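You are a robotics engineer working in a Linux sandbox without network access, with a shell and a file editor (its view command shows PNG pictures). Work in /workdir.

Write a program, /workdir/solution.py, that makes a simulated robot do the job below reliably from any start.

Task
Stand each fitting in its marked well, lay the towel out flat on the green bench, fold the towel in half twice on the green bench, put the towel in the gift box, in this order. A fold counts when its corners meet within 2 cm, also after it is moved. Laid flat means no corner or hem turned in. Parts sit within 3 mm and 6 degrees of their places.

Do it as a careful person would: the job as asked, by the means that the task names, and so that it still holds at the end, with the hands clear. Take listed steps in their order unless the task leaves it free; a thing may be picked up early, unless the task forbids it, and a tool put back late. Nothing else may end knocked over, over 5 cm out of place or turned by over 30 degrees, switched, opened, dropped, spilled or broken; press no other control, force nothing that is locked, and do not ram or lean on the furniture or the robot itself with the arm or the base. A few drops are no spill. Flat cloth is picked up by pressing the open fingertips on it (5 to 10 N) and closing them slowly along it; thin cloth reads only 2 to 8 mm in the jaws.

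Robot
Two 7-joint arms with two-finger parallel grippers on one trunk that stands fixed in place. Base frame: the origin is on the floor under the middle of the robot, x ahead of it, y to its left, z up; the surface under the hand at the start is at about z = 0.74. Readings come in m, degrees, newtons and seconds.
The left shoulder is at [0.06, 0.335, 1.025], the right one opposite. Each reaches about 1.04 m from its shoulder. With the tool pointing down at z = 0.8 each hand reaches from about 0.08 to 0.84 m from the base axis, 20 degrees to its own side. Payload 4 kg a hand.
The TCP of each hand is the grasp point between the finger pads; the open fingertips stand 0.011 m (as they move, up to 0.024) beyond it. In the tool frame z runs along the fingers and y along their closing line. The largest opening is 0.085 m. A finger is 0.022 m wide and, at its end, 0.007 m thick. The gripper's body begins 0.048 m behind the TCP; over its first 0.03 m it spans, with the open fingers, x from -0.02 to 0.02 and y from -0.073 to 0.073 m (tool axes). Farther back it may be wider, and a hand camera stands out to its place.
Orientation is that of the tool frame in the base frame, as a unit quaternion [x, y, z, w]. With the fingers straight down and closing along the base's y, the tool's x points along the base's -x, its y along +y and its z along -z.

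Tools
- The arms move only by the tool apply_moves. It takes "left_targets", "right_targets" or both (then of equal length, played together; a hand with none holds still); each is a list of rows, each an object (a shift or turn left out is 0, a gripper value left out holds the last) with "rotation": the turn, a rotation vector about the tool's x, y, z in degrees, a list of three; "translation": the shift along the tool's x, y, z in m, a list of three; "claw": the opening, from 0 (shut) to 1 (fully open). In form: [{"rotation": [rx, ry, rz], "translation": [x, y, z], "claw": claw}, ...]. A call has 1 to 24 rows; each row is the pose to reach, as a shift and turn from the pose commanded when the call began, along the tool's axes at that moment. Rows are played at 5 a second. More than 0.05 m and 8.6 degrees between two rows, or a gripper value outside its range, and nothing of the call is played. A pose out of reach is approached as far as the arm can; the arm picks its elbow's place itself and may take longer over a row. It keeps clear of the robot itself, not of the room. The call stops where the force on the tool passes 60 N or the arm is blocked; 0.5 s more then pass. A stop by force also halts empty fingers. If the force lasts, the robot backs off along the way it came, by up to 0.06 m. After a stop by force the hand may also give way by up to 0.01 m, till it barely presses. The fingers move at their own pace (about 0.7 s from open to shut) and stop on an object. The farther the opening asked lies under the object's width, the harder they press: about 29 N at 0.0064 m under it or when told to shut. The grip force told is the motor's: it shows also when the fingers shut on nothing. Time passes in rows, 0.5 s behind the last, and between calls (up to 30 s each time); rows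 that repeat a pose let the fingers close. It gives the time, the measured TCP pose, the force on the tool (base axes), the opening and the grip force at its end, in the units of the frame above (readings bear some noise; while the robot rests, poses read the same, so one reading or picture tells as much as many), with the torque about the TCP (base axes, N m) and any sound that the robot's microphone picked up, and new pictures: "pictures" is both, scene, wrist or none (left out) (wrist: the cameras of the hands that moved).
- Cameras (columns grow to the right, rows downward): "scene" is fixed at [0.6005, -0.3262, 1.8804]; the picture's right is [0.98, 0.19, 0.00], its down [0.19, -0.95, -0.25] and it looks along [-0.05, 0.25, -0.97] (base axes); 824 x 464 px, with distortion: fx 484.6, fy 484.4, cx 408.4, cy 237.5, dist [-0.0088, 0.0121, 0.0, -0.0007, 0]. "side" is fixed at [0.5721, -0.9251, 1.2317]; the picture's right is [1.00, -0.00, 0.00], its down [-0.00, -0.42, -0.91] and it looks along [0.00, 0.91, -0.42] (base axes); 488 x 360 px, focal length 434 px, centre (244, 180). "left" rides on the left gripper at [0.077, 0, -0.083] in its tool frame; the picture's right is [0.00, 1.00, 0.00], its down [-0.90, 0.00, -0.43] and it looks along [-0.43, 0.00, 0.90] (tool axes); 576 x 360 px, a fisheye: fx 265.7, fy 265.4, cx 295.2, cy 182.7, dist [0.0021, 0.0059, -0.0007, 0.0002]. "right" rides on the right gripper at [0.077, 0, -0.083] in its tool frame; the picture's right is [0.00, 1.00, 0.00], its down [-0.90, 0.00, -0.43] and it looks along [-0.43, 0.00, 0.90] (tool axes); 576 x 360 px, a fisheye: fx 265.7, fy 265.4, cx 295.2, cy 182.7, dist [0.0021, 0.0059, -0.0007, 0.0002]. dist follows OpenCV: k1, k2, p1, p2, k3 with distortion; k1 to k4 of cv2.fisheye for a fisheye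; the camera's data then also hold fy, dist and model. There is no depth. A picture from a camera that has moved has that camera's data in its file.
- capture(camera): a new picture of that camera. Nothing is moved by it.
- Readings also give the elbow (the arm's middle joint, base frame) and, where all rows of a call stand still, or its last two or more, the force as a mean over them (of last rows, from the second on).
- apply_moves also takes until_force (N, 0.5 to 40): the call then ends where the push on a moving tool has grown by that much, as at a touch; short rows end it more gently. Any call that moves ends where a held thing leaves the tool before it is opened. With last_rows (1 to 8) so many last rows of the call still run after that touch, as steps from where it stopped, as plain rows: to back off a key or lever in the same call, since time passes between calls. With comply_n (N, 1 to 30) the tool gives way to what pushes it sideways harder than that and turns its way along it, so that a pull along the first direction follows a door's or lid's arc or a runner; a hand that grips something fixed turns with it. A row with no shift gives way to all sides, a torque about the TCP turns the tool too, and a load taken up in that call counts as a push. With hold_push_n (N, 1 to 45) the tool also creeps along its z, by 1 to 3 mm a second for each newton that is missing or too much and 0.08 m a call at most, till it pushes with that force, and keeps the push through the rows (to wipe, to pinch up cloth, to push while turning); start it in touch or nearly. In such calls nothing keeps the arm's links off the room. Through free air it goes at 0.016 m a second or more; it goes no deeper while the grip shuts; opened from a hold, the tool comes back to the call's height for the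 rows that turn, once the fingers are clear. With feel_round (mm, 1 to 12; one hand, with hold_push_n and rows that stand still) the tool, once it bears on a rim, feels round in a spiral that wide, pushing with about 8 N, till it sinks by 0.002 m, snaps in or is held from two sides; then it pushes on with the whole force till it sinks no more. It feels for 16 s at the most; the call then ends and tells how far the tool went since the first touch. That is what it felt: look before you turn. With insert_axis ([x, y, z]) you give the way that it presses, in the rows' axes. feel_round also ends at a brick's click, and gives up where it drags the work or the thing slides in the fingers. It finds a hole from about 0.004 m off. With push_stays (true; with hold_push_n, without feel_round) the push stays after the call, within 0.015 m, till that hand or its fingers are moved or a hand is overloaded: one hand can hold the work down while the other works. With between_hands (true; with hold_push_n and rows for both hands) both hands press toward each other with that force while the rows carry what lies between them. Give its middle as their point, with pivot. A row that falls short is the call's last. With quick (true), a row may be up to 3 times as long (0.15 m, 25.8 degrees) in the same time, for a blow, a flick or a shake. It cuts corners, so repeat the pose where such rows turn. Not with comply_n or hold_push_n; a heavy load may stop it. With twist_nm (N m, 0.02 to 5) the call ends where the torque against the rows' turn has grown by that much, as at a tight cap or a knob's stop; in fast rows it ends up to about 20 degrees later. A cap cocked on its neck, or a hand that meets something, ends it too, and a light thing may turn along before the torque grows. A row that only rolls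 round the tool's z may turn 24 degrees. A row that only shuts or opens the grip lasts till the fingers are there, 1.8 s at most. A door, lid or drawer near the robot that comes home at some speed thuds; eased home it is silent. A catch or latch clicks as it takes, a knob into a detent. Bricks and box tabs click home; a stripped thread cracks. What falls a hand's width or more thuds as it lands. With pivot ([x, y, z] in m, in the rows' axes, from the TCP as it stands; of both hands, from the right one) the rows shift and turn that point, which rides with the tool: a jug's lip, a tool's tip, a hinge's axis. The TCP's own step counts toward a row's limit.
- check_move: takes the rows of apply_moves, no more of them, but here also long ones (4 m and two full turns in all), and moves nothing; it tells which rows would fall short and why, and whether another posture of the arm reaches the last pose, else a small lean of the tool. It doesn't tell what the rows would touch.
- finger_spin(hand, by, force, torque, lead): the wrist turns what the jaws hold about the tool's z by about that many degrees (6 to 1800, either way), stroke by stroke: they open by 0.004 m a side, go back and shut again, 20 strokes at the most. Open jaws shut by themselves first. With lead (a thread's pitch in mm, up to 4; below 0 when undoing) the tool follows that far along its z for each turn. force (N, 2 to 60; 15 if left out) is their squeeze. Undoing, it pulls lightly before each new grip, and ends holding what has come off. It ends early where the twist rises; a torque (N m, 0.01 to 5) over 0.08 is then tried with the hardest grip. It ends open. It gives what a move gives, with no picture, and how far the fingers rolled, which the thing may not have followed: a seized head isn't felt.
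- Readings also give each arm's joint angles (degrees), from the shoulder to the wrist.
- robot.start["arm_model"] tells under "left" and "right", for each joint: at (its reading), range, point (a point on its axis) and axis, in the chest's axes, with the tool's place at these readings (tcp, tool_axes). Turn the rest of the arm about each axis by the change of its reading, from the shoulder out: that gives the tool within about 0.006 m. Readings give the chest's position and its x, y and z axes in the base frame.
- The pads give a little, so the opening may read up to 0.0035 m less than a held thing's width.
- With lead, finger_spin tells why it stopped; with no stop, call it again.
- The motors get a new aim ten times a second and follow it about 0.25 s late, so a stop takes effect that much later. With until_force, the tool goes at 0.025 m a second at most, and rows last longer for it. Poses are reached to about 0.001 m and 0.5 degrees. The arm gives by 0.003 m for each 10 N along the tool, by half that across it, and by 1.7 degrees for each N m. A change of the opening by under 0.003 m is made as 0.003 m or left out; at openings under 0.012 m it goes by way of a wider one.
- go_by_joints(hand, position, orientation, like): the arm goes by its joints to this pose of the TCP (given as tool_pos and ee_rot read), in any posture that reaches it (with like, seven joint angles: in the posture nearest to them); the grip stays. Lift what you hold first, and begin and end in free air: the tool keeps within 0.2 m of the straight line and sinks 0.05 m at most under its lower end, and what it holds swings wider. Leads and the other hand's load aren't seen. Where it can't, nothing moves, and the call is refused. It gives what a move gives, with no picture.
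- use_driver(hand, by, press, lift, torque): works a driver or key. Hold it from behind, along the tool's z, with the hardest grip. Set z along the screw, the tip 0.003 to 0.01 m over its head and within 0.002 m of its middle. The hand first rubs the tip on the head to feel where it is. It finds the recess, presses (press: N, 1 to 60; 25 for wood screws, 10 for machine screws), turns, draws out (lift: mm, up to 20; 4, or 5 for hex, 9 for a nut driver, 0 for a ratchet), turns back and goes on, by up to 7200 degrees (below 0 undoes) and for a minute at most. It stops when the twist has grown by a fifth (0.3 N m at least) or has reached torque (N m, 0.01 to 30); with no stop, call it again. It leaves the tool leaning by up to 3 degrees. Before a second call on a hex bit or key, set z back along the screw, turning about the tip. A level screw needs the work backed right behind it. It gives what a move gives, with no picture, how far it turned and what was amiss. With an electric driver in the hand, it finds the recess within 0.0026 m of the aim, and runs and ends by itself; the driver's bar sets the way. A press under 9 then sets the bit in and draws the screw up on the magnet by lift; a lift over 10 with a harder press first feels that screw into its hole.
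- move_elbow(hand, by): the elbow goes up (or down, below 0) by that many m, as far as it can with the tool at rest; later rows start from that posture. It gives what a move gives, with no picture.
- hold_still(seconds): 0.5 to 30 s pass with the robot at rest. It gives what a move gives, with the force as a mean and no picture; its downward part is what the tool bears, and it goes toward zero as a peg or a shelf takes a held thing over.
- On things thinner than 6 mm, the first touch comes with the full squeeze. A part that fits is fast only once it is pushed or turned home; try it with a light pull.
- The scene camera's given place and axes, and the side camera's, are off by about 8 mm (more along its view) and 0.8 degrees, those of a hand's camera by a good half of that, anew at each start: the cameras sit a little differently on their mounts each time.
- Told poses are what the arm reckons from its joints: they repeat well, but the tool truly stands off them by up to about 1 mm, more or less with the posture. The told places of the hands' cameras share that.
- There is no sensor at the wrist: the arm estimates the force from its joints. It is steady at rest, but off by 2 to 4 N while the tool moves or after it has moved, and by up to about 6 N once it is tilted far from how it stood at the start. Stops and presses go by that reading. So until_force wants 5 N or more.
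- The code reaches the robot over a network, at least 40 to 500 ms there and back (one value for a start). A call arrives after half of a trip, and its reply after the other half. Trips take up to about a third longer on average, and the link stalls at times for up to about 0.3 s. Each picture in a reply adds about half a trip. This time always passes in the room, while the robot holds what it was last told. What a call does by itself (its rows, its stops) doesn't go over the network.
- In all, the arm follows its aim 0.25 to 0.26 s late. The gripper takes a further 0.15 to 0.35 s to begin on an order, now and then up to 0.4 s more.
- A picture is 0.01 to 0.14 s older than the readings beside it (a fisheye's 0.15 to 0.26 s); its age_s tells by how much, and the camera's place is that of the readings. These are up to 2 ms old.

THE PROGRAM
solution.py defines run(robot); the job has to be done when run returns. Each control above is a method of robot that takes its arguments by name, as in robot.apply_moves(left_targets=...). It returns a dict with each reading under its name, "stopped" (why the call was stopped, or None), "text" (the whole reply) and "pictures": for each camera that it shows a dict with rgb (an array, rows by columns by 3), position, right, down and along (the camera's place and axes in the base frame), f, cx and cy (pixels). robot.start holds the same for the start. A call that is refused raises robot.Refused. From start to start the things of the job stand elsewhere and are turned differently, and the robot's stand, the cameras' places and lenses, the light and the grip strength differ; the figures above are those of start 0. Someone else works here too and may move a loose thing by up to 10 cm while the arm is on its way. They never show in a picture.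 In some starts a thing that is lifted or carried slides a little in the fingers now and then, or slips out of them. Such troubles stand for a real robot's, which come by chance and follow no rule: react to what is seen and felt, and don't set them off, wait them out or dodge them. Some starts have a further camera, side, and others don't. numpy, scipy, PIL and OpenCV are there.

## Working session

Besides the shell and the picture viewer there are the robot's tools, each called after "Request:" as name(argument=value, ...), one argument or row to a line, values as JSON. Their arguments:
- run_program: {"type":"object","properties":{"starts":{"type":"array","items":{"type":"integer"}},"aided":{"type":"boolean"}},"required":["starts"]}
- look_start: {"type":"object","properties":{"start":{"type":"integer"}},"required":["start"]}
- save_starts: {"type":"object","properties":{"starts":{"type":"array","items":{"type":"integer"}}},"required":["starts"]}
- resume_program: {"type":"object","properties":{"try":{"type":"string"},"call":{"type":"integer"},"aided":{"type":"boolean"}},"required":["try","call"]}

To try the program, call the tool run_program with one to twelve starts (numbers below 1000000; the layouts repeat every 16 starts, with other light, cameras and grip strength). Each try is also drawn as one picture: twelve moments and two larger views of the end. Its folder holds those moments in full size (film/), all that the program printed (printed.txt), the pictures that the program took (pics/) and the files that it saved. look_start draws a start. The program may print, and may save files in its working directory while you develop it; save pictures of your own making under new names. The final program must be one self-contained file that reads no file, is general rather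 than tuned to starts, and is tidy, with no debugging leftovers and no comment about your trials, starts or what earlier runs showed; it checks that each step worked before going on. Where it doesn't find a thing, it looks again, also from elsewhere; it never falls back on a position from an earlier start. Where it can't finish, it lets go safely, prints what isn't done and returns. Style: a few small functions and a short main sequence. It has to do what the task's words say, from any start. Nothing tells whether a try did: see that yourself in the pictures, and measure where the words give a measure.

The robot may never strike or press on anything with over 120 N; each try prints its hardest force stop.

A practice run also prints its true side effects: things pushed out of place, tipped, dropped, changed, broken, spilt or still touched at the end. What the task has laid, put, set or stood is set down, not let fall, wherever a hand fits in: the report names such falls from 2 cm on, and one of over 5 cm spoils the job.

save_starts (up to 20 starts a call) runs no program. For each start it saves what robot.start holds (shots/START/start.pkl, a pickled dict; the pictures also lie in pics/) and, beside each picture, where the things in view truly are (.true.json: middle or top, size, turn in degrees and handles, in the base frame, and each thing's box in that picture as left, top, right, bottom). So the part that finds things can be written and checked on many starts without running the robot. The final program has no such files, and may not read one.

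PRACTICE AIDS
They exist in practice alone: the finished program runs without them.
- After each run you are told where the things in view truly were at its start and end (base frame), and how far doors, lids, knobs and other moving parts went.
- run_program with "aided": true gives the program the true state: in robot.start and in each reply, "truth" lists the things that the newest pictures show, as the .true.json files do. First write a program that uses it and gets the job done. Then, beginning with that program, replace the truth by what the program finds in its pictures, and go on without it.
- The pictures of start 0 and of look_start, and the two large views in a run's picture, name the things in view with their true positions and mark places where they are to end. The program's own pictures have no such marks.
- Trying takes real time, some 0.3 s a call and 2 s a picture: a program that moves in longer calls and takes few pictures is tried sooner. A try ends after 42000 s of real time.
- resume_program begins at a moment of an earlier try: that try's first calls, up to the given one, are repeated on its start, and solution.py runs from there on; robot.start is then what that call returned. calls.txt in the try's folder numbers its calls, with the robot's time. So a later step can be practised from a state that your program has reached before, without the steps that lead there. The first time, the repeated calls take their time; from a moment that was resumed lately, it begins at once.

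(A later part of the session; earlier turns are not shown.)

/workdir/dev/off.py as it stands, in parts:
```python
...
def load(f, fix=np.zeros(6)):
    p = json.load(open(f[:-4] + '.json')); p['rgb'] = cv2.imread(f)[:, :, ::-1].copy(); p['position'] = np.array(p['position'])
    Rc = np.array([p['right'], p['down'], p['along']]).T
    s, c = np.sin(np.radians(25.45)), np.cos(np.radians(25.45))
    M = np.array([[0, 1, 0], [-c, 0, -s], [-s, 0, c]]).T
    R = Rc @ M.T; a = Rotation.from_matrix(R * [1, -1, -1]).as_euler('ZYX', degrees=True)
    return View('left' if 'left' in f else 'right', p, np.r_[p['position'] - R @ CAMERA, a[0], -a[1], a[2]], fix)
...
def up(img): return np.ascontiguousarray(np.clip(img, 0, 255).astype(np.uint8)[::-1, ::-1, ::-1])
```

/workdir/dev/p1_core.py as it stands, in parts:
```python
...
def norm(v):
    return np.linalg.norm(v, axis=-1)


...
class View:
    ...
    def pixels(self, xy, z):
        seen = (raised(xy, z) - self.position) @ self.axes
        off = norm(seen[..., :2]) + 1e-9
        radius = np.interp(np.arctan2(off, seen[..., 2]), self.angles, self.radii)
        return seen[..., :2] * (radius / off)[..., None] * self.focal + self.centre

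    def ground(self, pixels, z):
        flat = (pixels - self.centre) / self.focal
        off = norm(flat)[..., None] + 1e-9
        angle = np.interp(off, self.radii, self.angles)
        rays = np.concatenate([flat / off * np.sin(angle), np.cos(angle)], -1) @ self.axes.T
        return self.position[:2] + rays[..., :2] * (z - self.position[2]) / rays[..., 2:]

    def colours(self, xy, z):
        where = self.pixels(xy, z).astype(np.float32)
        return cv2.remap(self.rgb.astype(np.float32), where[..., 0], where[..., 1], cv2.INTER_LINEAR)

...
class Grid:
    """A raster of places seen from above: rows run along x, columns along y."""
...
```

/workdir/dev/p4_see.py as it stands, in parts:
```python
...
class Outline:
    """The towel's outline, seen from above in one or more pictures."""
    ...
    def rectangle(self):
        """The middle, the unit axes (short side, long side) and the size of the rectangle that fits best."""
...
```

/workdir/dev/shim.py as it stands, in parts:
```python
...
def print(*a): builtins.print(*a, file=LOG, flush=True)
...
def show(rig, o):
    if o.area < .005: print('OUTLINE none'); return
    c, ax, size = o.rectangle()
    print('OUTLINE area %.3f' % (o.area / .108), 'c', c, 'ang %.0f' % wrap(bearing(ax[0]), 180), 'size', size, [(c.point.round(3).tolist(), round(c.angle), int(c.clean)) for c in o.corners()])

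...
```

```bash
cd /workdir; bash dev/fl.sh runs/022_* ; bash dev/fl.sh runs/021_* 2>/dev/null | head -20; cat dev/fl.sh; cat dev/off.py
```

```text
== 51: [the plug didn't get into its] [the plug wasn't picked up] [the strainer wasn't picked u] [the strainer wasn't picked u] [the strainer wasn't picked u] [the strainer wasn't picked u] [the strainer wasn't picked u] [the strainer wasn't picked u] [the strainer wasn't picked u] [the strainer wasn't picked u] [the strainer wasn't picked u] [the strainer wasn't picked u] [the strainer wasn't picked u] [the strainer wasn't picked u] [the strainer wasn't picked u] [the strainer wasn't picked u] [the strainer wasn't picked u] [the strainer wasn't picked u] 362s
== 63: [that isn't the plug] [that isn't the plug] <fit 106> 234s A0.20 tip S0.23 S0.39 S0.38 412s A0.55 EF(0.39) c tip 475s A0.95 ET(0.39) c c 540s A0.98 <flat 255> 583s A0.50 <fold1 273> 617s A0.27 <fold2 289> 662s A0.28 682s A0.27 RESULT True 689s
== 64: <fit 94> 183s A0.19 tip S0.26 S0.23 S0.38 S0.40 371s A0.56 EF(0.35) c c 434s A0.92 ET(0.39) c c 492s A0.98 EF(0.40) c c 556s A0.99 <flat 281> [a hand was stopped on its wa] 582s A0.99 <flat 298> 630s A0.52 <fold1 317> 662s A0.27 <fold2 333> 706s A0.27 726s A0.27 RESULT True 730s
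== 65: <fit 92> 187s A0.19 tip S0.16 S0.18 S0.22 S0.22 [a move would leave an arm no] 421s A0.26 tip S0.26 S0.38 S0.40 567s A0.58 EF(0.36) c c 624s A0.96 <flat 328> 668s A0.51 <fold1 347> 699s A0.27 <fold2 362> 758s A0.28 798s A0.28 RESULT False 807s A0.27 815s A0.28 855s A0.23 tip S0.45 974s A0.43 976s
== 66: <fit 97> 190s A0.19 tip S0.21 S0.43 315s A0.54 EF(0.39) c tip 373s A0.92 ET(0.39) c c 429s A1.00 <flat 225> 468s A0.51 <fold1 243> 498s A0.27 <fold2 258> 545s A0.28 564s A0.27 RESULT True 566s
== 67: <fit 93> 201s A0.18 tip S0.19 S0.26 S0.41 365s A0.54 tip S0.40 S0.37 481s A0.57 EF(0.38) c tip 543s A0.87 ET(0.39) c c 604s A0.97 <flat 297> 650s A0.50 <fold1 316> 682s A0.27 <fold2 332> 728s A0.27 748s A0.27 RESULT True 752s
== 68: <fit 95> 188s A0.20 tip S0.17 S0.30 S0.39 368s A0.55 EF(0.39) tip c 434s A0.94 EF(0.39) c c 495s A0.99 <flat 251> 539s A0.50 <fold1 269> 568s A0.27 <fold2 284> 612s A0.28 632s A0.28 RESULT False 643s A0.27 651s A0.27 690s A0.21 tip S0.19 S0.33 S0.32 S0.30 893s A0.38 EF(0.37) c c 958s A0.99 <flat 488> 1002s A0.51 <fold1 507> 1033s A0.27 <fold2 522> 1076s A0.28 1096s A0.27 RESULT True 1102s
== 69: <fit 94> 188s A0.23 tip S0.45 263s A0.54 tip S0.44 S0.39 379s A0.60 EF(0.37) c tip 444s A0.88 ET(0.39) c c 498s A0.99 EF(0.40) c [the pinch took no cloth] 523s A0.98 EF(0.40) c [the pinch took no cloth] 546s A0.96 EF(0.36) c c 610s A0.99 <flat 305> 653s A0.50 <fold1 323> 681s A0.26 <fold2 338> 724s A0.26 743s A0.26 RESULT True 746s
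== 70: <fit 95> 194s A0.20 tip S0.28 S0.36 315s A0.41 EF(0.37) tip c 374s A0.61 tip S0.45 449s A0.41 EF(0.35) c tip 510s A0.92 ET(0.29) c c 573s A0.92 EF(0.40) c c 633s A0.97 ET(0.33) c c 690s A0.95 EF(0.39) c c 751s A0.98 <flat 364> 794s A0.50 <fold1 383> 828s A0.27 <fold2 399> 868s A0.28 886s A0.27 RESULT True 889s
== 71: [that isn't the plug] [that isn't the plug] [that isn't the plug] [the plug didn't get into its] [that isn't the plug] [the hook wasn't picked up] <fit 146> 278s A0.20 tip S0.44 356s A0.45 EF(0.35) c tip 410s A0.86 ET(0.39) c c 467s A0.98 <flat 238> 509s A0.51 <fold1 256> 539s A0.26 <fold2 272> 579s A0.27 598s A0.26 RESULT True 601s
== 72: <fit 91> 212s A0.22 tip S0.44 294s A0.43 EF(0.35) c tip 368s A0.80 ET(0.39) c c 431s A0.98 <flat 185> 477s A0.50 <fold1 203> 510s A0.27 <fold2 218> 564s A0.28 587s A0.27 RESULT True 592s
== 73: <fit 100> 195s A0.19 tip S0.22 S0.36 S0.37 365s A0.54 EF(0.38) c tip 430s A0.91 ET(0.39) c c 489s A0.97 <flat 250> 536s A0.49 <fold1 269> 569s A0.27 <fold2 285> 613s A0.28 632s A0.27 RESULT True 636s
== 51: [the plug didn't get into its] [that isn't the plug] [the plug didn't get into its] [that isn't the plug] [the plug wasn't picked up] [the plug wasn't picked up] [the plug wasn't picked up] [the plug wasn't picked up] [that isn't the plug] [the plug wasn't picked up] [the plug wasn't picked up] [the plug wasn't picked up] [the plug wasn't picked up] [the plug wasn't picked up] [the plug wasn't picked up] [the plug wasn't picked up] FAILED the plug isn't in its well 418s
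== 52: <fit 96> 188s A0.20 tip [the hanging corner wasn't ca] 263s A0.16 tip S0.14 S0.25 S0.37 S0.37 453s A0.46 tip c EF(0.27) 511s A0.76 tip S0.35 S0.37 616s A0.55 c c EF(0.30) 674s A1.00 <flat 384> 719s A0.51 <fold1 409> 751s A0.27 <fold2 430> 805s A0.27 RESULT True 818s
== 53: [the plug didn't get into its] [that isn't the plug] <fit 113> 278s A0.23 tip S0.45 362s A0.46 c [the pinch took no cloth] 394s A0.46 tip S0.43 484s A0.41 c tip EF(0.28) 556s A0.84 c c ET(0.24) 625s A0.95 c c EF(0.31) 699s A0.99 <flat 296> 755s A0.51 <fold1 321> 796s A0.26 <fold2 342> 867s A0.27 RESULT True 884s
== 54: <fit 96> 188s A0.20 tip S0.28 S0.37 306s A0.47 c [the pinch took no cloth] 331s A0.50 tip S0.42 400s A0.56 c c EF(0.27) 463s A0.92 c c EF(0.30) 520s A0.96 c c ET(0.26) 577s A0.86 c c EF(0.26) 630s A0.83 c c ET(0.23) 688s A0.84 c c EF(0.25) 742s A0.83 tip S0.40 S0.37 858s A0.59 FAILED the towel isn't flat 858s
== 55: [that isn't the plug] [that isn't the plug] [that isn't the plug] <fit 109> 217s A0.20 tip S0.45 288s A0.56 c tip EF(0.29) 347s A0.94 c c ET(0.31) 403s A1.00 <flat 207> 447s A0.51 <fold1 231> 478s A0.26 <fold2 253> 530s A0.26 RESULT True 545s
== 56: [the plug didn't get into its] [that isn't the plug] [that isn't the plug] <fit 123> 258s A0.22 tip S0.44 335s A0.46 c c EF(0.28) 392s A0.62 tip S0.35 S0.32 S0.29 S0.31 614s A0.60 c c EF(0.31) [the towel left a hand] 659s A0.21 tip S0.20 S0.35 S0.34 829s A0.57 FAILED the towel isn't flat 829s
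== 57: [the strainer didn't get into] <fit 121> 241s A0.19 tip S0.21 S0.36 S0.36 411s A0.54 tip S0.29 S0.34 S0.25 S0.40 619s A0.59 tip c EF(0.32) 686s A0.89 c c ET(0.31) 746s A0.97 c c EF(0.31) 814s A1.00 <flat 428> 859s A0.51 <fold1 452> 893s A0.27 <fold2 474> 948s A0.27 RESULT True 962s
== 58: [the hook didn't get into its] <fit 141> 289s A0.23 tip S0.16 S0.25 S0.33 S0.39 519s A0.36 tip S0.32 S0.35 648s A0.50 c [the pinch took no cloth] 679s A0.51 tip S0.34 S0.28 [the hanging corner wasn't ca] 861s A0.24 FAILED the towel isn't flat 861s
== 59: [that isn't the plug] [that isn't the plug] [the plug didn't get into its] [that isn't the plug] [the plug didn't get into its] [that isn't the plug] [the plug didn't get into its] [that isn't the plug] [that isn't the plug] <fit 176> 366s A0.22 tip S0.44 437s A0.46 tip [the hanging corner wasn't ca] 547s A0.21 tip S0.32 S0.36 657s A0.52 tip c EF(0.29) 720s A0.83 tip c EF(0.29) 786s A0.81 FAILED the towel isn't flat 786s
== 60: <fit 92> 178s A0.18 tip S0.21 S0.36 S0.38 329s A0.60 c c EF(0.31) 393s A0.98 c c ET(0.32) 449s A0.98 <flat 252> 487s A0.49 <fold1 276> 518s A0.26 <fold2 297> 573s A0.26 RESULT True 586s
== 61: <fit 91> 196s A0.19 tip S0.26 S0.23 S0.23 S0.26 425s A0.34 tip S0.28 S0.34 S0.38 589s A0.63 c c EF(0.31) 658s A0.98 <flat 331> 709s A0.51 <fold1 356> 747s A0.27 <fold2 378> 808s A0.28 RESULT True 822s
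== 62: [that isn't the plug] [that isn't the plug] <fit 104> 217s A0.20 tip S0.19 S0.31 S0.41 379s A0.58 c tip EF(0.31) 438s A0.95 c c ET(0.31) 496s A0.96 c c ET(0.30) 554s A0.99 <flat 289> 596s A0.50 <fold1 313> 628s A0.26 <fold2 334> 687s A0.24 RESULT True 701s
#!/bin/bash
for d in "$@"; do echo -n "== ${d##*start}: "; cat $d/log.txt | awk '/^[0-9]+ [0-9]+s/{if ($2 !~ /^0s/) {t=$2; sub(/\(.*/,"",t)}} /OUTLINE area/{printf "%s A%.2f ", t, $3} /^SPAN/{printf "S%.2f ", $2} /^EDGE /{printf "E%s(%.2f) ", substr($2,1,1), $3} /^TIP/{printf "tip "} /^CORNER/{printf "c "} /MISHAP/{printf "[%s] ", substr($0,8,28)} /^STATE/{printf "<%s %s> ", $2, $3} /^RESULT|^FAILED/{printf "%s ", $0} END{print t}'; done
import json, glob, pickle, sys, os, time
for f in sorted(glob.glob('/workdir/dev/p[0-9]_*.py')): exec(compile(open(f).read(), f, 'exec'))
np.set_printoptions(precision=4, suppress=True, linewidth=200)
def load(f, fix=np.zeros(6)):
    p = json.load(open(f[:-4] + '.json')); p['rgb'] = cv2.imread(f)[:, :, ::-1].copy(); p['position'] = np.array(p['position'])
    Rc = np.array([p['right'], p['down'], p['along']]).T
    s, c = np.sin(np.radians(25.45)), np.cos(np.radians(25.45))
    M = np.array([[0, 1, 0], [-c, 0, -s], [-s, 0, c]]).T
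    R = Rc @ M.T; a = Rotation.from_matrix(R * [1, -1, -1]).as_euler('ZYX', degrees=True)
    return View('left' if 'left' in f else 'right', p, np.r_[p['position'] - R @ CAMERA, a[0], -a[1], a[2]], fix)
def truth(st):
    T = {}
    for c in ('scene', 'left', 'right', 'side'):
        try: ts = json.load(open(f'/workdir/shots/{st%16}/pics/000_{c}.true.json'))['things']
        except FileNotFoundError: continue
        for t in ts:
            k = t['name'] + ('_top' if 'top' in t else ''); p = tuple(t.get('centre', t.get('top'))[:2])
            if p not in T.setdefault(k, []): T[k].append(p)
    return {k: np.array(v) for k, v in T.items()}
def up(img): return np.ascontiguousarray(np.clip(img, 0, 255).astype(np.uint8)[::-1, ::-1, ::-1])
```

```bash
cd /workdir; for d in runs/028_*; do echo $d $(stat -c %w $d/log.txt | cut -c12-19) $(stat -c %y $d/log.txt | cut -c12-19) $(grep -cE '^[0-9]+ ' $d/log.txt); done; for s in 75 76 79 81 83 85; do n=$(grep -m1 'STATE fold2' runs/028_start$s/log.txt | cut -d' ' -f3); ls runs/028_start$s/v/*.png | awk -F/ -v n=$n '{k=substr($4,1,3)+0; if (k>n-7 && k<n+1 && $4 ~ /left/) print}'; done
```

```text
runs/028_start74 16:11:55 18:33:10 570
runs/028_start75 16:11:05 18:30:40 571
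runs/028_start76 16:11:52 18:10:16 502
runs/028_start77 16:11:56 17:52:48 567
runs/028_start78 16:11:05 16:19:37 78
runs/028_start79 16:11:04 18:29:47 575
runs/028_start80 16:11:05 18:48:11 524
runs/028_start81 16:11:05 18:41:32 650
runs/028_start82 16:11:55 18:48:07 646
runs/028_start83 16:11:55 17:56:11 446
runs/028_start84 16:11:57 18:23:47 559
runs/028_start85 16:11:05 17:13:29 322
runs/028_start75/v/286_left.png
runs/028_start75/v/288_left.png
runs/028_start76/v/458_left.png
runs/028_start76/v/460_left.png
runs/028_start79/v/386_left.png
runs/028_start79/v/388_left.png
runs/028_start81/v/576_left.png
runs/028_start81/v/578_left.png
runs/028_start83/v/403_left.png
runs/028_start83/v/405_left.png
runs/028_start85/v/278_left.png
runs/028_start85/v/280_left.png
```

```bash
cd /workdir; python3 - <<'E'
import cv2,numpy as np
fs=['75/v/286','76/v/458','79/v/386','81/v/576','83/v/403','85/v/278']
ims=[]
for f in fs:
    im=cv2.imread(f'runs/028_start{f}_left.png'); c=im[70:250,230:470]; ims.append(cv2.resize(c,None,fx=2.5,fy=2.5,interpolation=cv2.INTER_CUBIC))
cv2.imwrite('/tmp/a.png',np.vstack([np.hstack(ims[:3]),np.hstack(ims[3:])]))
E
```

```text
(no output)
```

View /tmp/a.png

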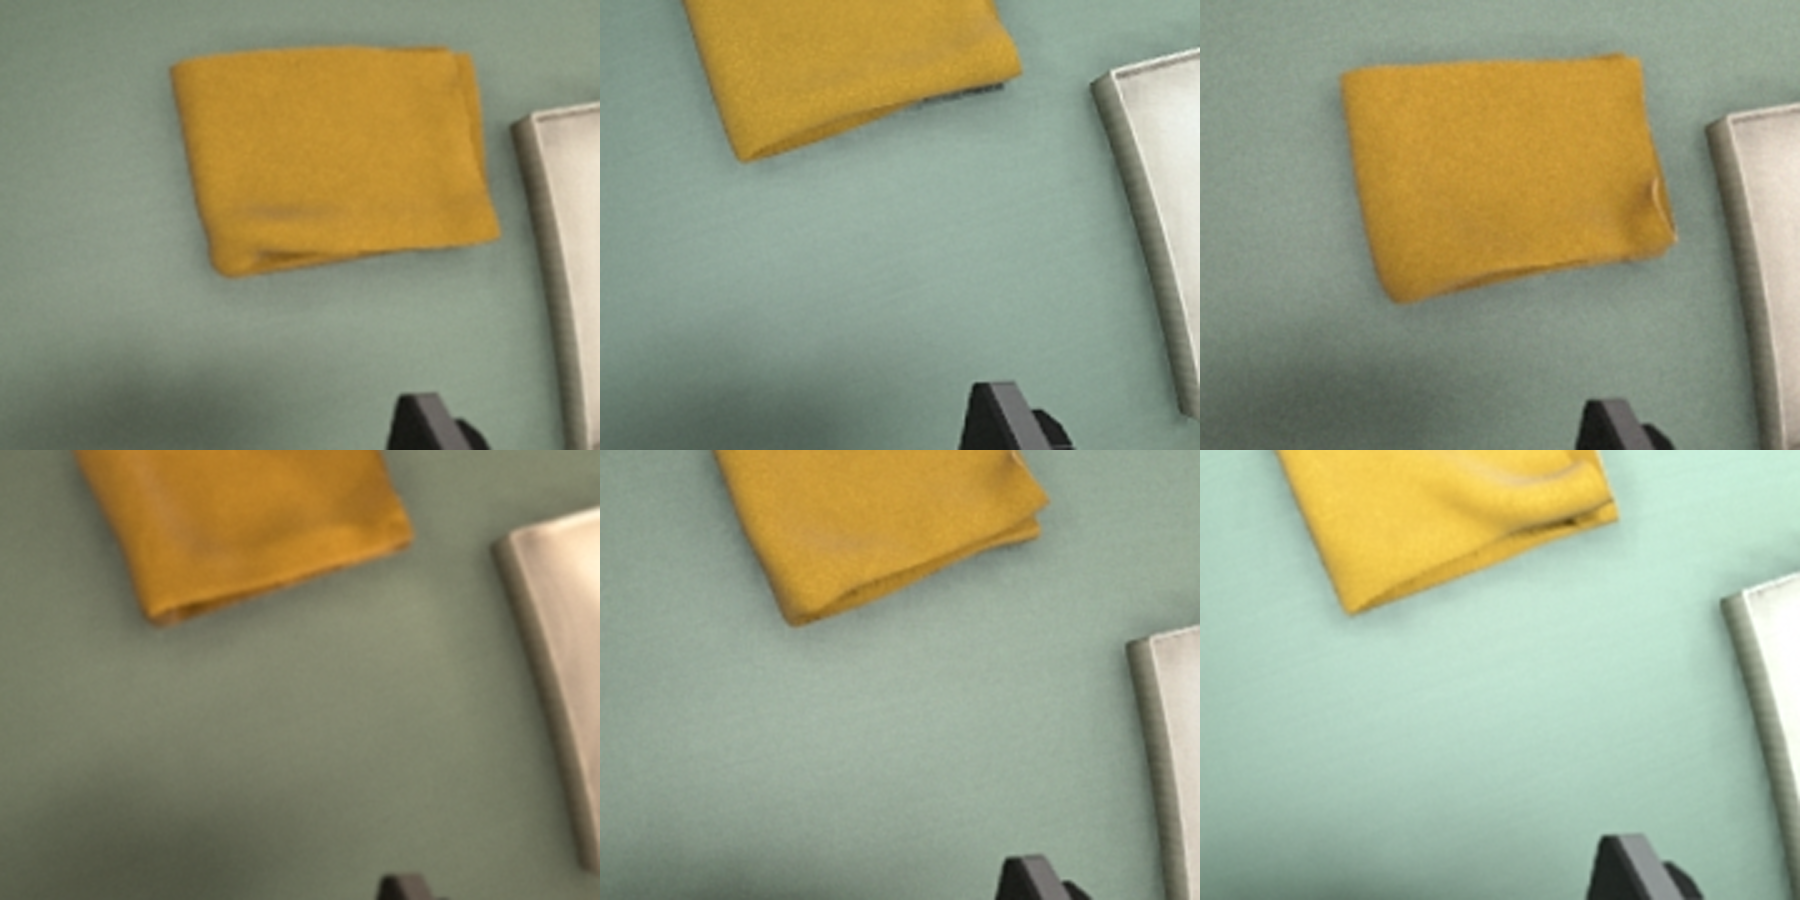

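```bash
cd /workdir; python3 /tmp/g1.py runs/022_* | grep -vE 'laid'; python3 /tmp/h7.py runs/022_* runs/028_* -u
```

```text
runs/022_start63 flat len near 396 far 389 wid r 273 l 273 skew -18 -11
    f1 over r   6 l  -3  out r  -4 l  -1  z [ 3. 13. 15.  3.] moved [[4.0, -2.0], [-1.0, 0.0]]
    fold2  lat   7   0   6  len  -4   3 -16  z  0  5 11 21 max 20
    end    lat   6  -2  10  len  -1   7 -11  z  0  5 10 18 max 22
runs/022_start64 flat len near 392 far 397 wid r 264 l 274 skew 6 1
    f1 over r  -1 l   9  out r   7 l -11  z [ 3. 21.  9.  3.] moved [[10.0, 3.0], [-5.0, 2.0]]
    fold2  lat   1  -4  -6  len   7   8  -5  z  0  9 16 25 max 14
    end    lat   0  -3   1  len  13  12   3  z  0  2 10 22 max 13
runs/022_start65 flat len near 363 far 399 wid r 267 l 276 skew 39 4
    f1 over r   9 l -18  out r -15 l -13  z [ 3. 15.  9.  3.] moved [[-3.0, -3.0], [-6.0, -4.0]]
    fold2  lat  11 -13  12  len -14  -4  -8  z  0  8 13 17 max 26
    end    lat  10 -13  13  len  -1   6   6  z  0  7  9 17 max 26
runs/022_start66 flat len near 393 far 393 wid r 272 l 276 skew -3 -3
    f1 over r   1 l   3  out r  -0 l  -7  z [ 3. 12. 16.  3.] moved [[8.0, 0.0], [-4.0, 1.0]]
    fold2  lat   2  -4  -8  len   1   5  -3  z  0  6 14 22 max 11
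    end    lat  -2  -3  -3  len   5  12   5  z  0  5 11 20 max 12
runs/022_start67 flat len near 396 far 387 wid r 268 l 271 skew -16 -7
    f1 over r   7 l   1  out r  -4 l  -9  z [ 3. 12. 15.  3.] moved [[3.0, -4.0], [1.0, 0.0]]
    fold2  lat   7  -4  -1  len  -4  -5 -22  z  0  7 13 22 max 22
    end    lat  -8  -9   0  len   9   9  -7  z  0  0 18 24 max 18
runs/022_start68 flat len near 393 far 395 wid r 268 l 274 skew 23 22
    f1 over r   1 l  -1  out r   3 l  -5  z [ 3. 13. 19.  3.] moved [[7.0, 0.0], [-4.0, 2.0]]
    fold2  lat   1  -5  -1  len   4  11  -2  z  0  6 11 18 max 14
    end    lat   0  -8   8  len  10  10   0  z  0  4 10 25 max 19
runs/022_start69 flat len near 389 far 395 wid r 273 l 271 skew -1 -7
    f1 over r   2 l   9  out r   3 l -12  z [ 3. 12. 18.  3.] moved [[7.0, -3.0], [-4.0, -3.0]]
    fold2  lat   1  -1  -6  len   3   1 -13  z  0  6 12 20 max 17
    end    lat   2   6   5  len  12  13   2  z  0  4 10 20 max 14
runs/022_start70 flat len near 391 far 398 wid r 272 l 267 skew 7 0
    f1 over r  -2 l   1  out r   2 l -11  z [ 3.  8. 10.  3.] moved [[6.0, -4.0], [2.0, -6.0]]
    fold2  lat  -2  -8  -8  len   2   7  -6  z  0  5 10 19 max 13
    end    lat  -2  -5   2  len  11  14   5  z  0  1  7 24 max 15
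runs/022_start71 flat len near 397 far 387 wid r 267 l 273 skew -10 0
    f1 over r   5 l   5  out r  -3 l  -8  z [ 7. 13. 14.  3.] moved [[7.0, -1.0], [2.0, 1.0]]
    fold2  lat   5  -1  -3  len  -2 -13 -25  z  0  6 10 18 max 25
    end    lat  -6  -7  -6  len   3   2 -12  z  0  4 10 21 max 15
runs/022_start72 flat len near 393 far 392 wid r 265 l 273 skew -4 -3
    f1 over r  -1 l   1  out r   2 l  -9  z [ 7. 13. 13.  3.] moved [[14.0, 1.0], [0.0, 0.0]]
    fold2  lat   0  -4  -1  len   2  -9 -24  z  0  6 11 18 max 26
    end    lat  -8  -8   1  len   6   6  -9  z  2  0 19 23 max 17
runs/022_start73 flat len near 395 far 391 wid r 267 l 270 skew -8 -4
    f1 over r   2 l  -3  out r  -3 l  -7  z [ 3. 12. 11.  3.] moved [[10.0, 2.0], [0.0, -1.0]]
    fold2  lat   2  -5   3  len  -4 -13 -29  z  0  6 14 20 max 29
    end    lat  -6  -7   6  len  13  13  -7  z  0  2 14 19 max 24
022t63 op60 w 8.0/ 8.0 | t-hand 22 3-t  -1 z0  23 Fz 10| scoop dy t-14 3-19 z t  3 3 28 bdy  6| hand-b  62  t(-31,29) 3(-20,39) | open t(-19,26) 3(  2,56)| 2: -4 3:  3 t:-16
022t64 op60 w 8.4/ 8.4 | t-hand 22 3-t -11 z0  22 Fz 10| scoop dy t-20 3-10 z t 16 3 30 bdy  8| hand-b  47  t(-21,25) 3(-14,35) | open t(  5,48) 3( 16,47)| 2:  7 3:  8 t: -5
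022t65 op60 w 8.0/ 8.0 | t-hand 16 3-t -13 z0  22 Fz 10| scoop dy t -7 3-29 z t  3 3 37 bdy  7| hand-b  66  t(-37,26) 3(  3,44) | open t( -9,25) 3( 14,44)| 2:-14 3: -4 t: -8
022t66 op60 w 8.0/ 8.4 | t-hand 23 3-t  -7 z0  22 Fz 10| scoop dy t-20 3-18 z t 10 3 17 bdy  8| hand-b  54  t(-30,35) 3(-22,39) | open t(-22,27) 3(  7,54)| 2:  1 3:  5 t: -3
022t67 op60 w 8.4/ 7.7 | t-hand 21 3-t  -9 z0  22 Fz 12| scoop dy t-32 3-34 z t 32 3 43 bdy  4| hand-b  61  t(-20,48) 3( -6,50) | open t( 27,38) 3( 36,43)| 2: -4 3: -5 t:-22
022t68 op60 w 8.4/ 7.6 | t-hand 25 3-t -15 z0  22 Fz 11| scoop dy t-18 3-18 z t  3 3 35 bdy  5| hand-b  55  t(-27,25) 3( 15,42) | open t(  7,52) 3( 34,21)| 2:  1 3:-20 t:-20
022t68 op60 w 8.4/ 8.4 | t-hand 17 3-t  -5 z0  22 Fz  9| scoop dy t-14 3-11 z t 11 3 27 bdy  8| hand-b  53  t(-28,28) 3(-26,45) | open t(  8,55) 3( 20,56)| 2:  4 3: 11 t: -2
022t69 op60 w 8.4/ 8.4 | t-hand 23 3-t -12 z0  23 Fz 13| scoop dy t-20 3 -4 z t 13 3 27 bdy  7| hand-b  50  t(-23,26) 3( -6,56) | open t( -2,50) 3( 17,53)| 2:  3 3:  1 t:-13
022t70 op60 w 8.3/ 8.3 | t-hand 22 3-t -11 z0  22 Fz 10| scoop dy t-24 3-15 z t  3 3 16 bdy  6| hand-b  58  t(-28,25) 3(-23,35) | open t(-19,29) 3(  2,51)| 2:  2 3:  7 t: -6
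022t71 op60 w 8.2/ 7.5 | t-hand 16 3-t  -8 z0  22 Fz 12| scoop dy t-19 3-30 z t 22 3 46 bdy  6| hand-b  61  t(-11,30) 3( 10,53) | open t( 13,47) 3( 29,46)| 2: -2 3:-13 t:-25
022t72 op60 w 7.6/ 7.2 | t-hand 19 3-t  -9 z0  23 Fz 12| scoop dy t-20 3-30 z t 31 3 45 bdy  7| hand-b  59  t(-20,38) 3(  9,57) | open t( 17,46) 3( 28,49)| 2:  2 3: -9 t:-24
022t73 op60 w12.0/11.6 | t-hand 19 3-t  -7 z0  23 Fz 10| scoop dy t-15 3-23 z t 31 3 43 bdy  4| hand-b  57  t(-24,41) 3( -9,51) | open t( 21,38) 3( 32,40)| 2: -4 3:-13 t:-29
028t75 op60 w 8.8/ 8.8 | t-hand 23 3-t -13 z0  23 Fz 10| scoop dy t-35 3-11 z t 22 3 36 bdy  7| hand-b  61  t(-11,39) 3(-21,46) | open t(-19,44) 3( 11,59)| 2:  2 3:  9 t: -7
028t76 op60 w 8.8/ 8.8 | t-hand 21 3-t  -8 z0  22 Fz 11| scoop dy t-32 3-17 z t 24 3 46 bdy  8| hand-b  60  t(-18,40) 3( -8,65) | open t(-16,37) 3( 32,61)| 2: -4 3:  6 t:-10
028t79 op60 w 6.8/ 6.8 | t-hand 19 3-t -25 z0  22 Fz 12| scoop dy t-18 3-18 z t  6 3 40 bdy  5| hand-b  45  t(-18,25) 3( 28,44) | open t( 19,53) 3( 35,32)| 2: -1 3: -2 t:  1
028t81 op60 w13.1/12.8 | t-hand 14 3-t -10 z0  23 Fz 10| scoop dy t-29 3-20 z t 24 3 50 bdy  7| hand-b  41  t(-12,40) 3(  7,56) | open t( 18,41) 3( 34,29)| 2: -5 3: -4 t: -9
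028t83 op60 w 7.7/ 7.2 | t-hand 21 3-t -14 z0  23 Fz 13| scoop dy t -8 3-13 z t 13 3 37 bdy  3| hand-b  43  t(-34,29) 3(  6,48) | open t( 14,44) 3( 19,37)| 2:-16 3:-13 t:-17
028t85 op60 w 7.2/ 6.8 | t-hand 22 3-t -12 z0  22 Fz 12| scoop dy t-41 3 -6 z t  8 3 21 bdy  7| hand-b  44  t(-14,35) 3(-28,40) | open t(  7,32) 3( 20,48)| 2: -2 3:  2 t:-30
```

```bash
cd /workdir; for s in 75 83; do awk '/STATE flat/{f=1} /STATE fold1/{if(f)exit} f' runs/028_start$s/log.txt | cut -c1-175 | grep -v look; grep -B4 -m1 'STATE flat' runs/028_start$s/log.txt | grep -E 'OUTL|T \['; done
```

```text
STATE flat 255
256 561s(7) travel<pinch L 0.3267 0.3744 0.8728 h-91 t10 r4 w40.0 F0,0,-1  
257 563s(3) pinch<scoop L 0.3265 0.3756 0.7980 h-91 t10 r4 w40.4 F-1,0,0  
258 565s(8) pinch<scoop L 0.3267 0.3753 0.7658 h-91 t10 r4 w40.4 F-1,2,-1 !9 (left hand): the force on the tool changed by as much as w 
259 570s(24) travel<pinch R 0.3205 0.0810 0.8737 h-91 t-0 r4 w40.4 F-0,0,1  
260 572s(12) pinch<scoop R 0.3205 0.0836 0.7986 h-91 t-0 r4 w40.4 F-0,-1,0  
261 575s(15) pinch<scoop R 0.3208 0.0834 0.7646 h-91 t-0 r4 w40.4 F1,0,4 !9 (right hand): the force on the tool changed by as much as  
262 578s(29) pinch<scoop L 0.3431 0.3741 0.7676 h-91 t10 r5 w5.6 F-4,-1,9 R 0.3377 0.0846 0.7668 h-91 t-0 r5 w6.4 F0,1,8  
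      T [[.585 .424 .743] [.344 .401 .782] [.322 .046 .752] [.581 .027 .753]] 0.94 0.782
263 580s(22) pinch<scoop L 0.3461 0.3742 0.7727 h-91 t10 r-0 w3.2 F-1,-0,-1 R 0.3409 0.0824 0.7714 h-91 t-0 r0 w2.9 F-0,2,1  
      T [[.585 .424 .743] [.349 .402 .786] [.324 .043 .752] [.581 .027 .753]] 0.91 0.786
264 584s(29) carry<fold_over L 0.4481 0.3692 0.8545 h-91 t10 r7 w2.9 F-2,-0,0 R 0.4465 0.0767 0.8555 h-91 t0 r7 w2.9 F0,1,1  
      T [[.586 .424 .743] [.444 .398 .867] [.451 .028 .84] [.581 .027 .753]] 0.63 0.867
265 587s(34) carry<fold_over L 0.5499 0.3653 0.7812 h-91 t10 r15 w2.9 F-1,-1,0 R 0.5520 0.0707 0.7811 h-91 t-0 r15 w2.9 F1,4,0  
      T [[.585 .423 .743] [.551 .392 .794] [.567 .024 .761] [.583 .026 .75]] 0.52 0.794
266 589s(15) fold_over<fold_lengthwise L 0.5498 0.3654 0.7813 h-91 t10 r15 w40.0 F-1,1,-0 R 0.5519 0.0697 0.7810 h-91 t0 r15 w40.0 F1,1,0  
      T [[.585 .424 .743] [.575 .406 .779] [.571 .023 .749] [.584 .026 .744]] 0.52 0.779
267 592s(19) fold_over<fold_lengthwise L 0.6097 0.3646 0.8520 h-91 t10 r15 w40.0 F0,1,-1 R 0.6121 0.0688 0.8518 h-91 t0 r15 w40.0 F1,1,1  
      T [[.585 .424 .743] [.587 .411 .75] [.571 .023 .749] [.584 .026 .744]] 0.52 0.759
268 596s(10) travel<park R 0.4149 -0.3595 1.0708 h-0 t10 r0 w85.2 F3,1,0  
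OUTLINE area 0.506 c [0.5221 0.221 ] ang -1 size [0.1355 0.3993] [([0.448, 0.02], 82, 1), ([0.58, 0.027], 89, 0), ([0.586, 0.416], 83, 0), ([0.452, 0.426], 79, 1)]
273 0s(2) _scene<survey_towel  PIC
274 0s(2) _scene<fold_and_box  PIC
OUTLINE area 0.993 c [0.4564 0.2241] ang -1 size [0.2715 0.3906] [([0.309, 0.033], 86, 1), ([0.585, 0.019], 80, 1), ([0.591, 0.421], 90, 1), ([0.318, 0.422], 88, 1)]
STATE flat 371
372 773s(8) travel<pinch L 0.4023 0.3866 0.8729 h-89 t10 r4 w40.3 F-1,-3,-0  
373 775s(4) go_by_joints<set_posture L 0.4030 0.3860 0.8727 h-89 t10 r4 w40.3 F1,-2,-1  
374 776s(4) pinch<scoop L 0.4029 0.3858 0.7973 h-89 t10 r4 w40.3 F-0,-1,0  
375 779s(11) pinch<scoop L 0.4030 0.3858 0.7660 h-89 t10 r4 w40.3 F1,1,3 !9 (left hand): the force on the tool changed by as much as w 
376 782s(25) travel<pinch R 0.4097 0.0885 0.8719 h-88 t0 r4 w40.1 F1,-1,-1  
377 784s(10) pinch<scoop R 0.4108 0.0875 0.7984 h-89 t-0 r4 w40.1 F2,-0,2  
378 787s(18) pinch<scoop R 0.4114 0.0889 0.7670 h-89 t-0 r4 w40.1 F-0,3,2 !9 (right hand): the force on the tool changed by as much as  
      T [[.391 .435 .743] [.659 .432 .743] [.667 .047 .743] [.397 .038 .743]] 0.99 0.748
379 790s(32) pinch<scoop L 0.4202 0.3861 0.7678 h-88 t10 r5 w5.5 F-3,-1,6 R 0.4276 0.0903 0.7672 h-88 t-0 r5 w4.1 F0,2,10  
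      T [[.401 .422 .756] [.657 .434 .743] [.667 .046 .743] [.403 .061 .743]] 0.9 0.762
380 791s(10) pinch<scoop L 0.4231 0.3867 0.7727 h-88 t10 r-0 w5.5 F2,1,-1 R 0.4300 0.0899 0.7717 h-88 t0 r-0 w4.1 F-0,1,0  
      T [[.403 .424 .761] [.657 .434 .743] [.667 .046 .743] [.405 .058 .743]] 0.89 0.766
381 794s(31) carry<fold_over L 0.5205 0.3810 0.8514 h-89 t10 r7 w5.5 F-0,-1,1 R 0.5327 0.0941 0.8531 h-88 t0 r7 w4.1 F1,0,-1  
      T [[.507 .422 .834] [.657 .434 .743] [.668 .046 .743] [.526 .051 .815]] 0.58 0.843
382 798s(31) carry<fold_over L 0.6182 0.3780 0.7817 h-88 t10 r15 w5.3 F-1,-1,1 R 0.6338 0.1007 0.7822 h-88 t0 r15 w4.1 F1,1,3  
      T [[.604 .418 .763] [.658 .435 .743] [.677 .044 .743] [.636 .053 .754]] 0.48 0.773
383 799s(17) fold_over<fold_lengthwise L 0.6180 0.3780 0.7816 h-88 t10 r15 w40.3 F-0,-1,1 R 0.6335 0.1009 0.7808 h-88 t0 r15 w40.1 F0,2,-0  
      T [[.638 .417 .782] [.659 .435 .743] [.675 .044 .743] [.638 .061 .785]] 0.49 0.785
384 802s(29) fold_over<fold_lengthwise L 0.6783 0.3797 0.8519 h-88 t10 r15 w40.3 F0,-1,-2 R 0.6931 0.1019 0.8517 h-88 t0 r15 w40.1 F1,-2,-0  
      T [[.665 .421 .751] [.658 .435 .743] [.675 .043 .743] [.69 .059 .754]] 0.5 0.762
385 806s(10) travel<park R 0.4161 -0.3599 1.0727 h-0 t10 r0 w85.2 F0,1,-0  
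OUTLINE area 0.503 c [0.6001 0.2375] ang 5 size [0.1405 0.3879] [([0.559, 0.033], 81, 1), ([0.694, 0.065], 106, 0), ([0.653, 0.434], 93, 0), ([0.529, 0.437], 85, 1)]
390 0s(3) _scene<survey_towel  PIC
391 0s(2) _scene<fold_and_box  PIC
OUTLINE area 0.972 c [0.5228 0.2387] ang 1 size [0.2737 0.3799] [([0.401, 0.038], 90, 1), ([0.669, 0.052], 86, 1), ([0.658, 0.432], 89, 1), ([0.391, 0.432], 93, 1)]
```

```bash
cd /workdir; cat > /tmp/k1.py <<'E'
exec(open('/workdir/dev/off.py').read())
import re
def T(l): return np.array([float(x) for x in re.findall(r'-?\d*\.\d+|-?\d+\.',l.split(']]')[0])]).reshape(4,3)
def cases(dirs):
    for d in dirs:
        last=None; st={}; pics=[]; recent=[]
        for l in open(d+'/log.txt'):
            if l.startswith('      T'): last=T(l)
            m=re.match(r'(\d+) .* look<look_at (.)',l)
            if m: pics.append('%s/v/%03d_%s.png'%(d,int(m[1]),{'L':'left','R':'right'}[m[2]]))
            if l.startswith('BOX') or 'park' in l: pics=[]
            if l.startswith('OUTLINE'): recent=pics; pics=[]
            k=l.split()[1] if l.startswith('STATE') else 'laid' if l.startswith('LAID') else 'end' if l.startswith('RESULT') else None
            if k:
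                if k=='flat':
                    st={}; f=last; near=np.argsort(f[:,0])[:2]; far=np.argsort(f[:,0])[2:]
                    two,three=near[np.argsort(f[near,1])]; b,t=far[np.argsort(f[far,1])]; order=[b,two,three,t]
                if k!='fit': st[k]=(last[order],recent)
                if k=='end' and 'fold2' in st:
                    S=pickle.load(open(d+'/flat.pkl','rb')); yield d,dict(st),S
def views(fs,S): return [load(f,S['fix']['left' if 'left' in f else 'right']) for f in fs]
def spread(c): return 1e3*np.linalg.norm(c[:,None,:2]-c[:,:2],axis=-1).max()
E
cat > /tmp/k2.py <<'E'
exec(open('/tmp/k1.py').read())
ims=[]
for d,st,S in cases(sys.argv[1:]):
    c,fs=st['fold2']; vs=views(fs,S); o=Outline(vs,S['bench']); cen,ax,size=o.rectangle()
    o1=Outline(views(st['fold1'][1],S),S['bench']); s1=o1.rectangle()[2]
    print(d[-11:], 'max %2.0f'%spread(c), 'len',((c[0,1]-c[1:,1])*1e3).round(),'lat',((c[1:,0]-c[0,0])*1e3).round(),'size',(size*1e3).round(),'area %.3f'%(o.area/.108),'f1',(s1*1e3).round())
    g=Grid(c[:,:2].mean(0)-(0.16,0.05),c[:,:2].mean(0)+(0.04,0.23),0.001)
    im=up(vs[0].colours(g.xy,0.755)).copy()
    for p,col in zip(c,((255,0,0),(0,160,0),(0,0,255),(0,0,0))):
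        q=vs[0].ground(vs[0].pixels(p[None,:2],p[2]),0.755)[0]; i=(q-g.low)/g.cell; cv2.circle(im,(int(im.shape[1]-1-i[1]),int(im.shape[0]-1-i[0])),1,col,-1)
    cv2.putText(im,'%s %.0f'%(d[-2:],spread(c)),(5,15),0,.5,(255,255,255)); ims.append(cv2.resize(im[:200,:280],None,fx=1.4,fy=1.4,interpolation=cv2.INTER_CUBIC))
while len(ims)%5: ims.append(ims[0]*0)
cv2.imwrite('/tmp/a.png',np.vstack([np.hstack(ims[i:i+5]) for i in range(0,len(ims),5)]))
E
python3 /tmp/k2.py runs/022_* runs/028_*
```

```text
022_start63 max 20 len [ -4.   3. -16.] lat [7. 0. 6.] size [143. 200.] area 0.268 f1 [136. 391.]
022_start64 max 14 len [ 7.  8. -5.] lat [ 1. -4. -6.] size [139. 204.] area 0.268 f1 [136. 402.]
022_start65 max 26 len [-14.  -4.  -8.] lat [ 11. -13.  12.] size [143. 197.] area 0.265 f1 [139. 392.]
022_start66 max 11 len [ 1.  5. -3.] lat [ 2. -4. -8.] size [140. 202.] area 0.266 f1 [137. 396.]
022_start67 max 22 len [ -4.  -5. -22.] lat [ 7. -4. -1.] size [145. 195.] area 0.267 f1 [137. 390.]
022_start68 max 28 len [  1. -20. -20.] lat [  8. -11.  -2.] size [142. 199.] area 0.265 f1 [137. 396.]
022_start68 max 14 len [ 4. 11. -2.] lat [ 1. -5. -1.] size [141. 205.] area 0.270 f1 [135. 399.]
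022_start69 max 17 len [  3.   1. -13.] lat [ 1. -1. -6.] size [140. 200.] area 0.263 f1 [134. 399.]
022_start70 max 13 len [ 2.  7. -6.] lat [-2. -8. -8.] size [141. 203.] area 0.267 f1 [134. 395.]
022_start71 max 25 len [ -2. -13. -25.] lat [ 5. -1. -3.] size [141. 197.] area 0.263 f1 [137. 391.]
022_start72 max 26 len [  2.  -9. -24.] lat [ 0. -4. -1.] size [145. 198.] area 0.269 f1 [134. 396.]
022_start73 max 29 len [ -4. -13. -29.] lat [ 2. -5.  3.] size [148. 197.] area 0.274 f1 [133. 389.]
028_start75 max 16 len [ 2.  9. -7.] lat [-13. -10.  -9.] size [142. 202.] area 0.268 f1 [136. 399.]
028_start76 max 18 len [ -4.   6. -10.] lat [ 9.  3. -5.] size [139. 201.] area 0.265 f1 [138. 394.]
028_start79 max 13 len [-1. -2.  1.] lat [-13.   0.  -8.] size [143. 201.] area 0.270 f1 [139. 396.]
028_start81 max 13 len [-5. -4. -9.] lat [ -1.  -1. -10.] size [142. 188.] area 0.251 f1 [133. 391.]
028_start83 max 25 len [-16. -13. -17.] lat [16. 21. 19.] size [145. 194.] area 0.266 f1 [141. 388.]
028_start85 max 38 len [ -2.   2. -30.] lat [  2.   1. -19.] size [142. 201.] area 0.266 f1 [136. 391.]
```

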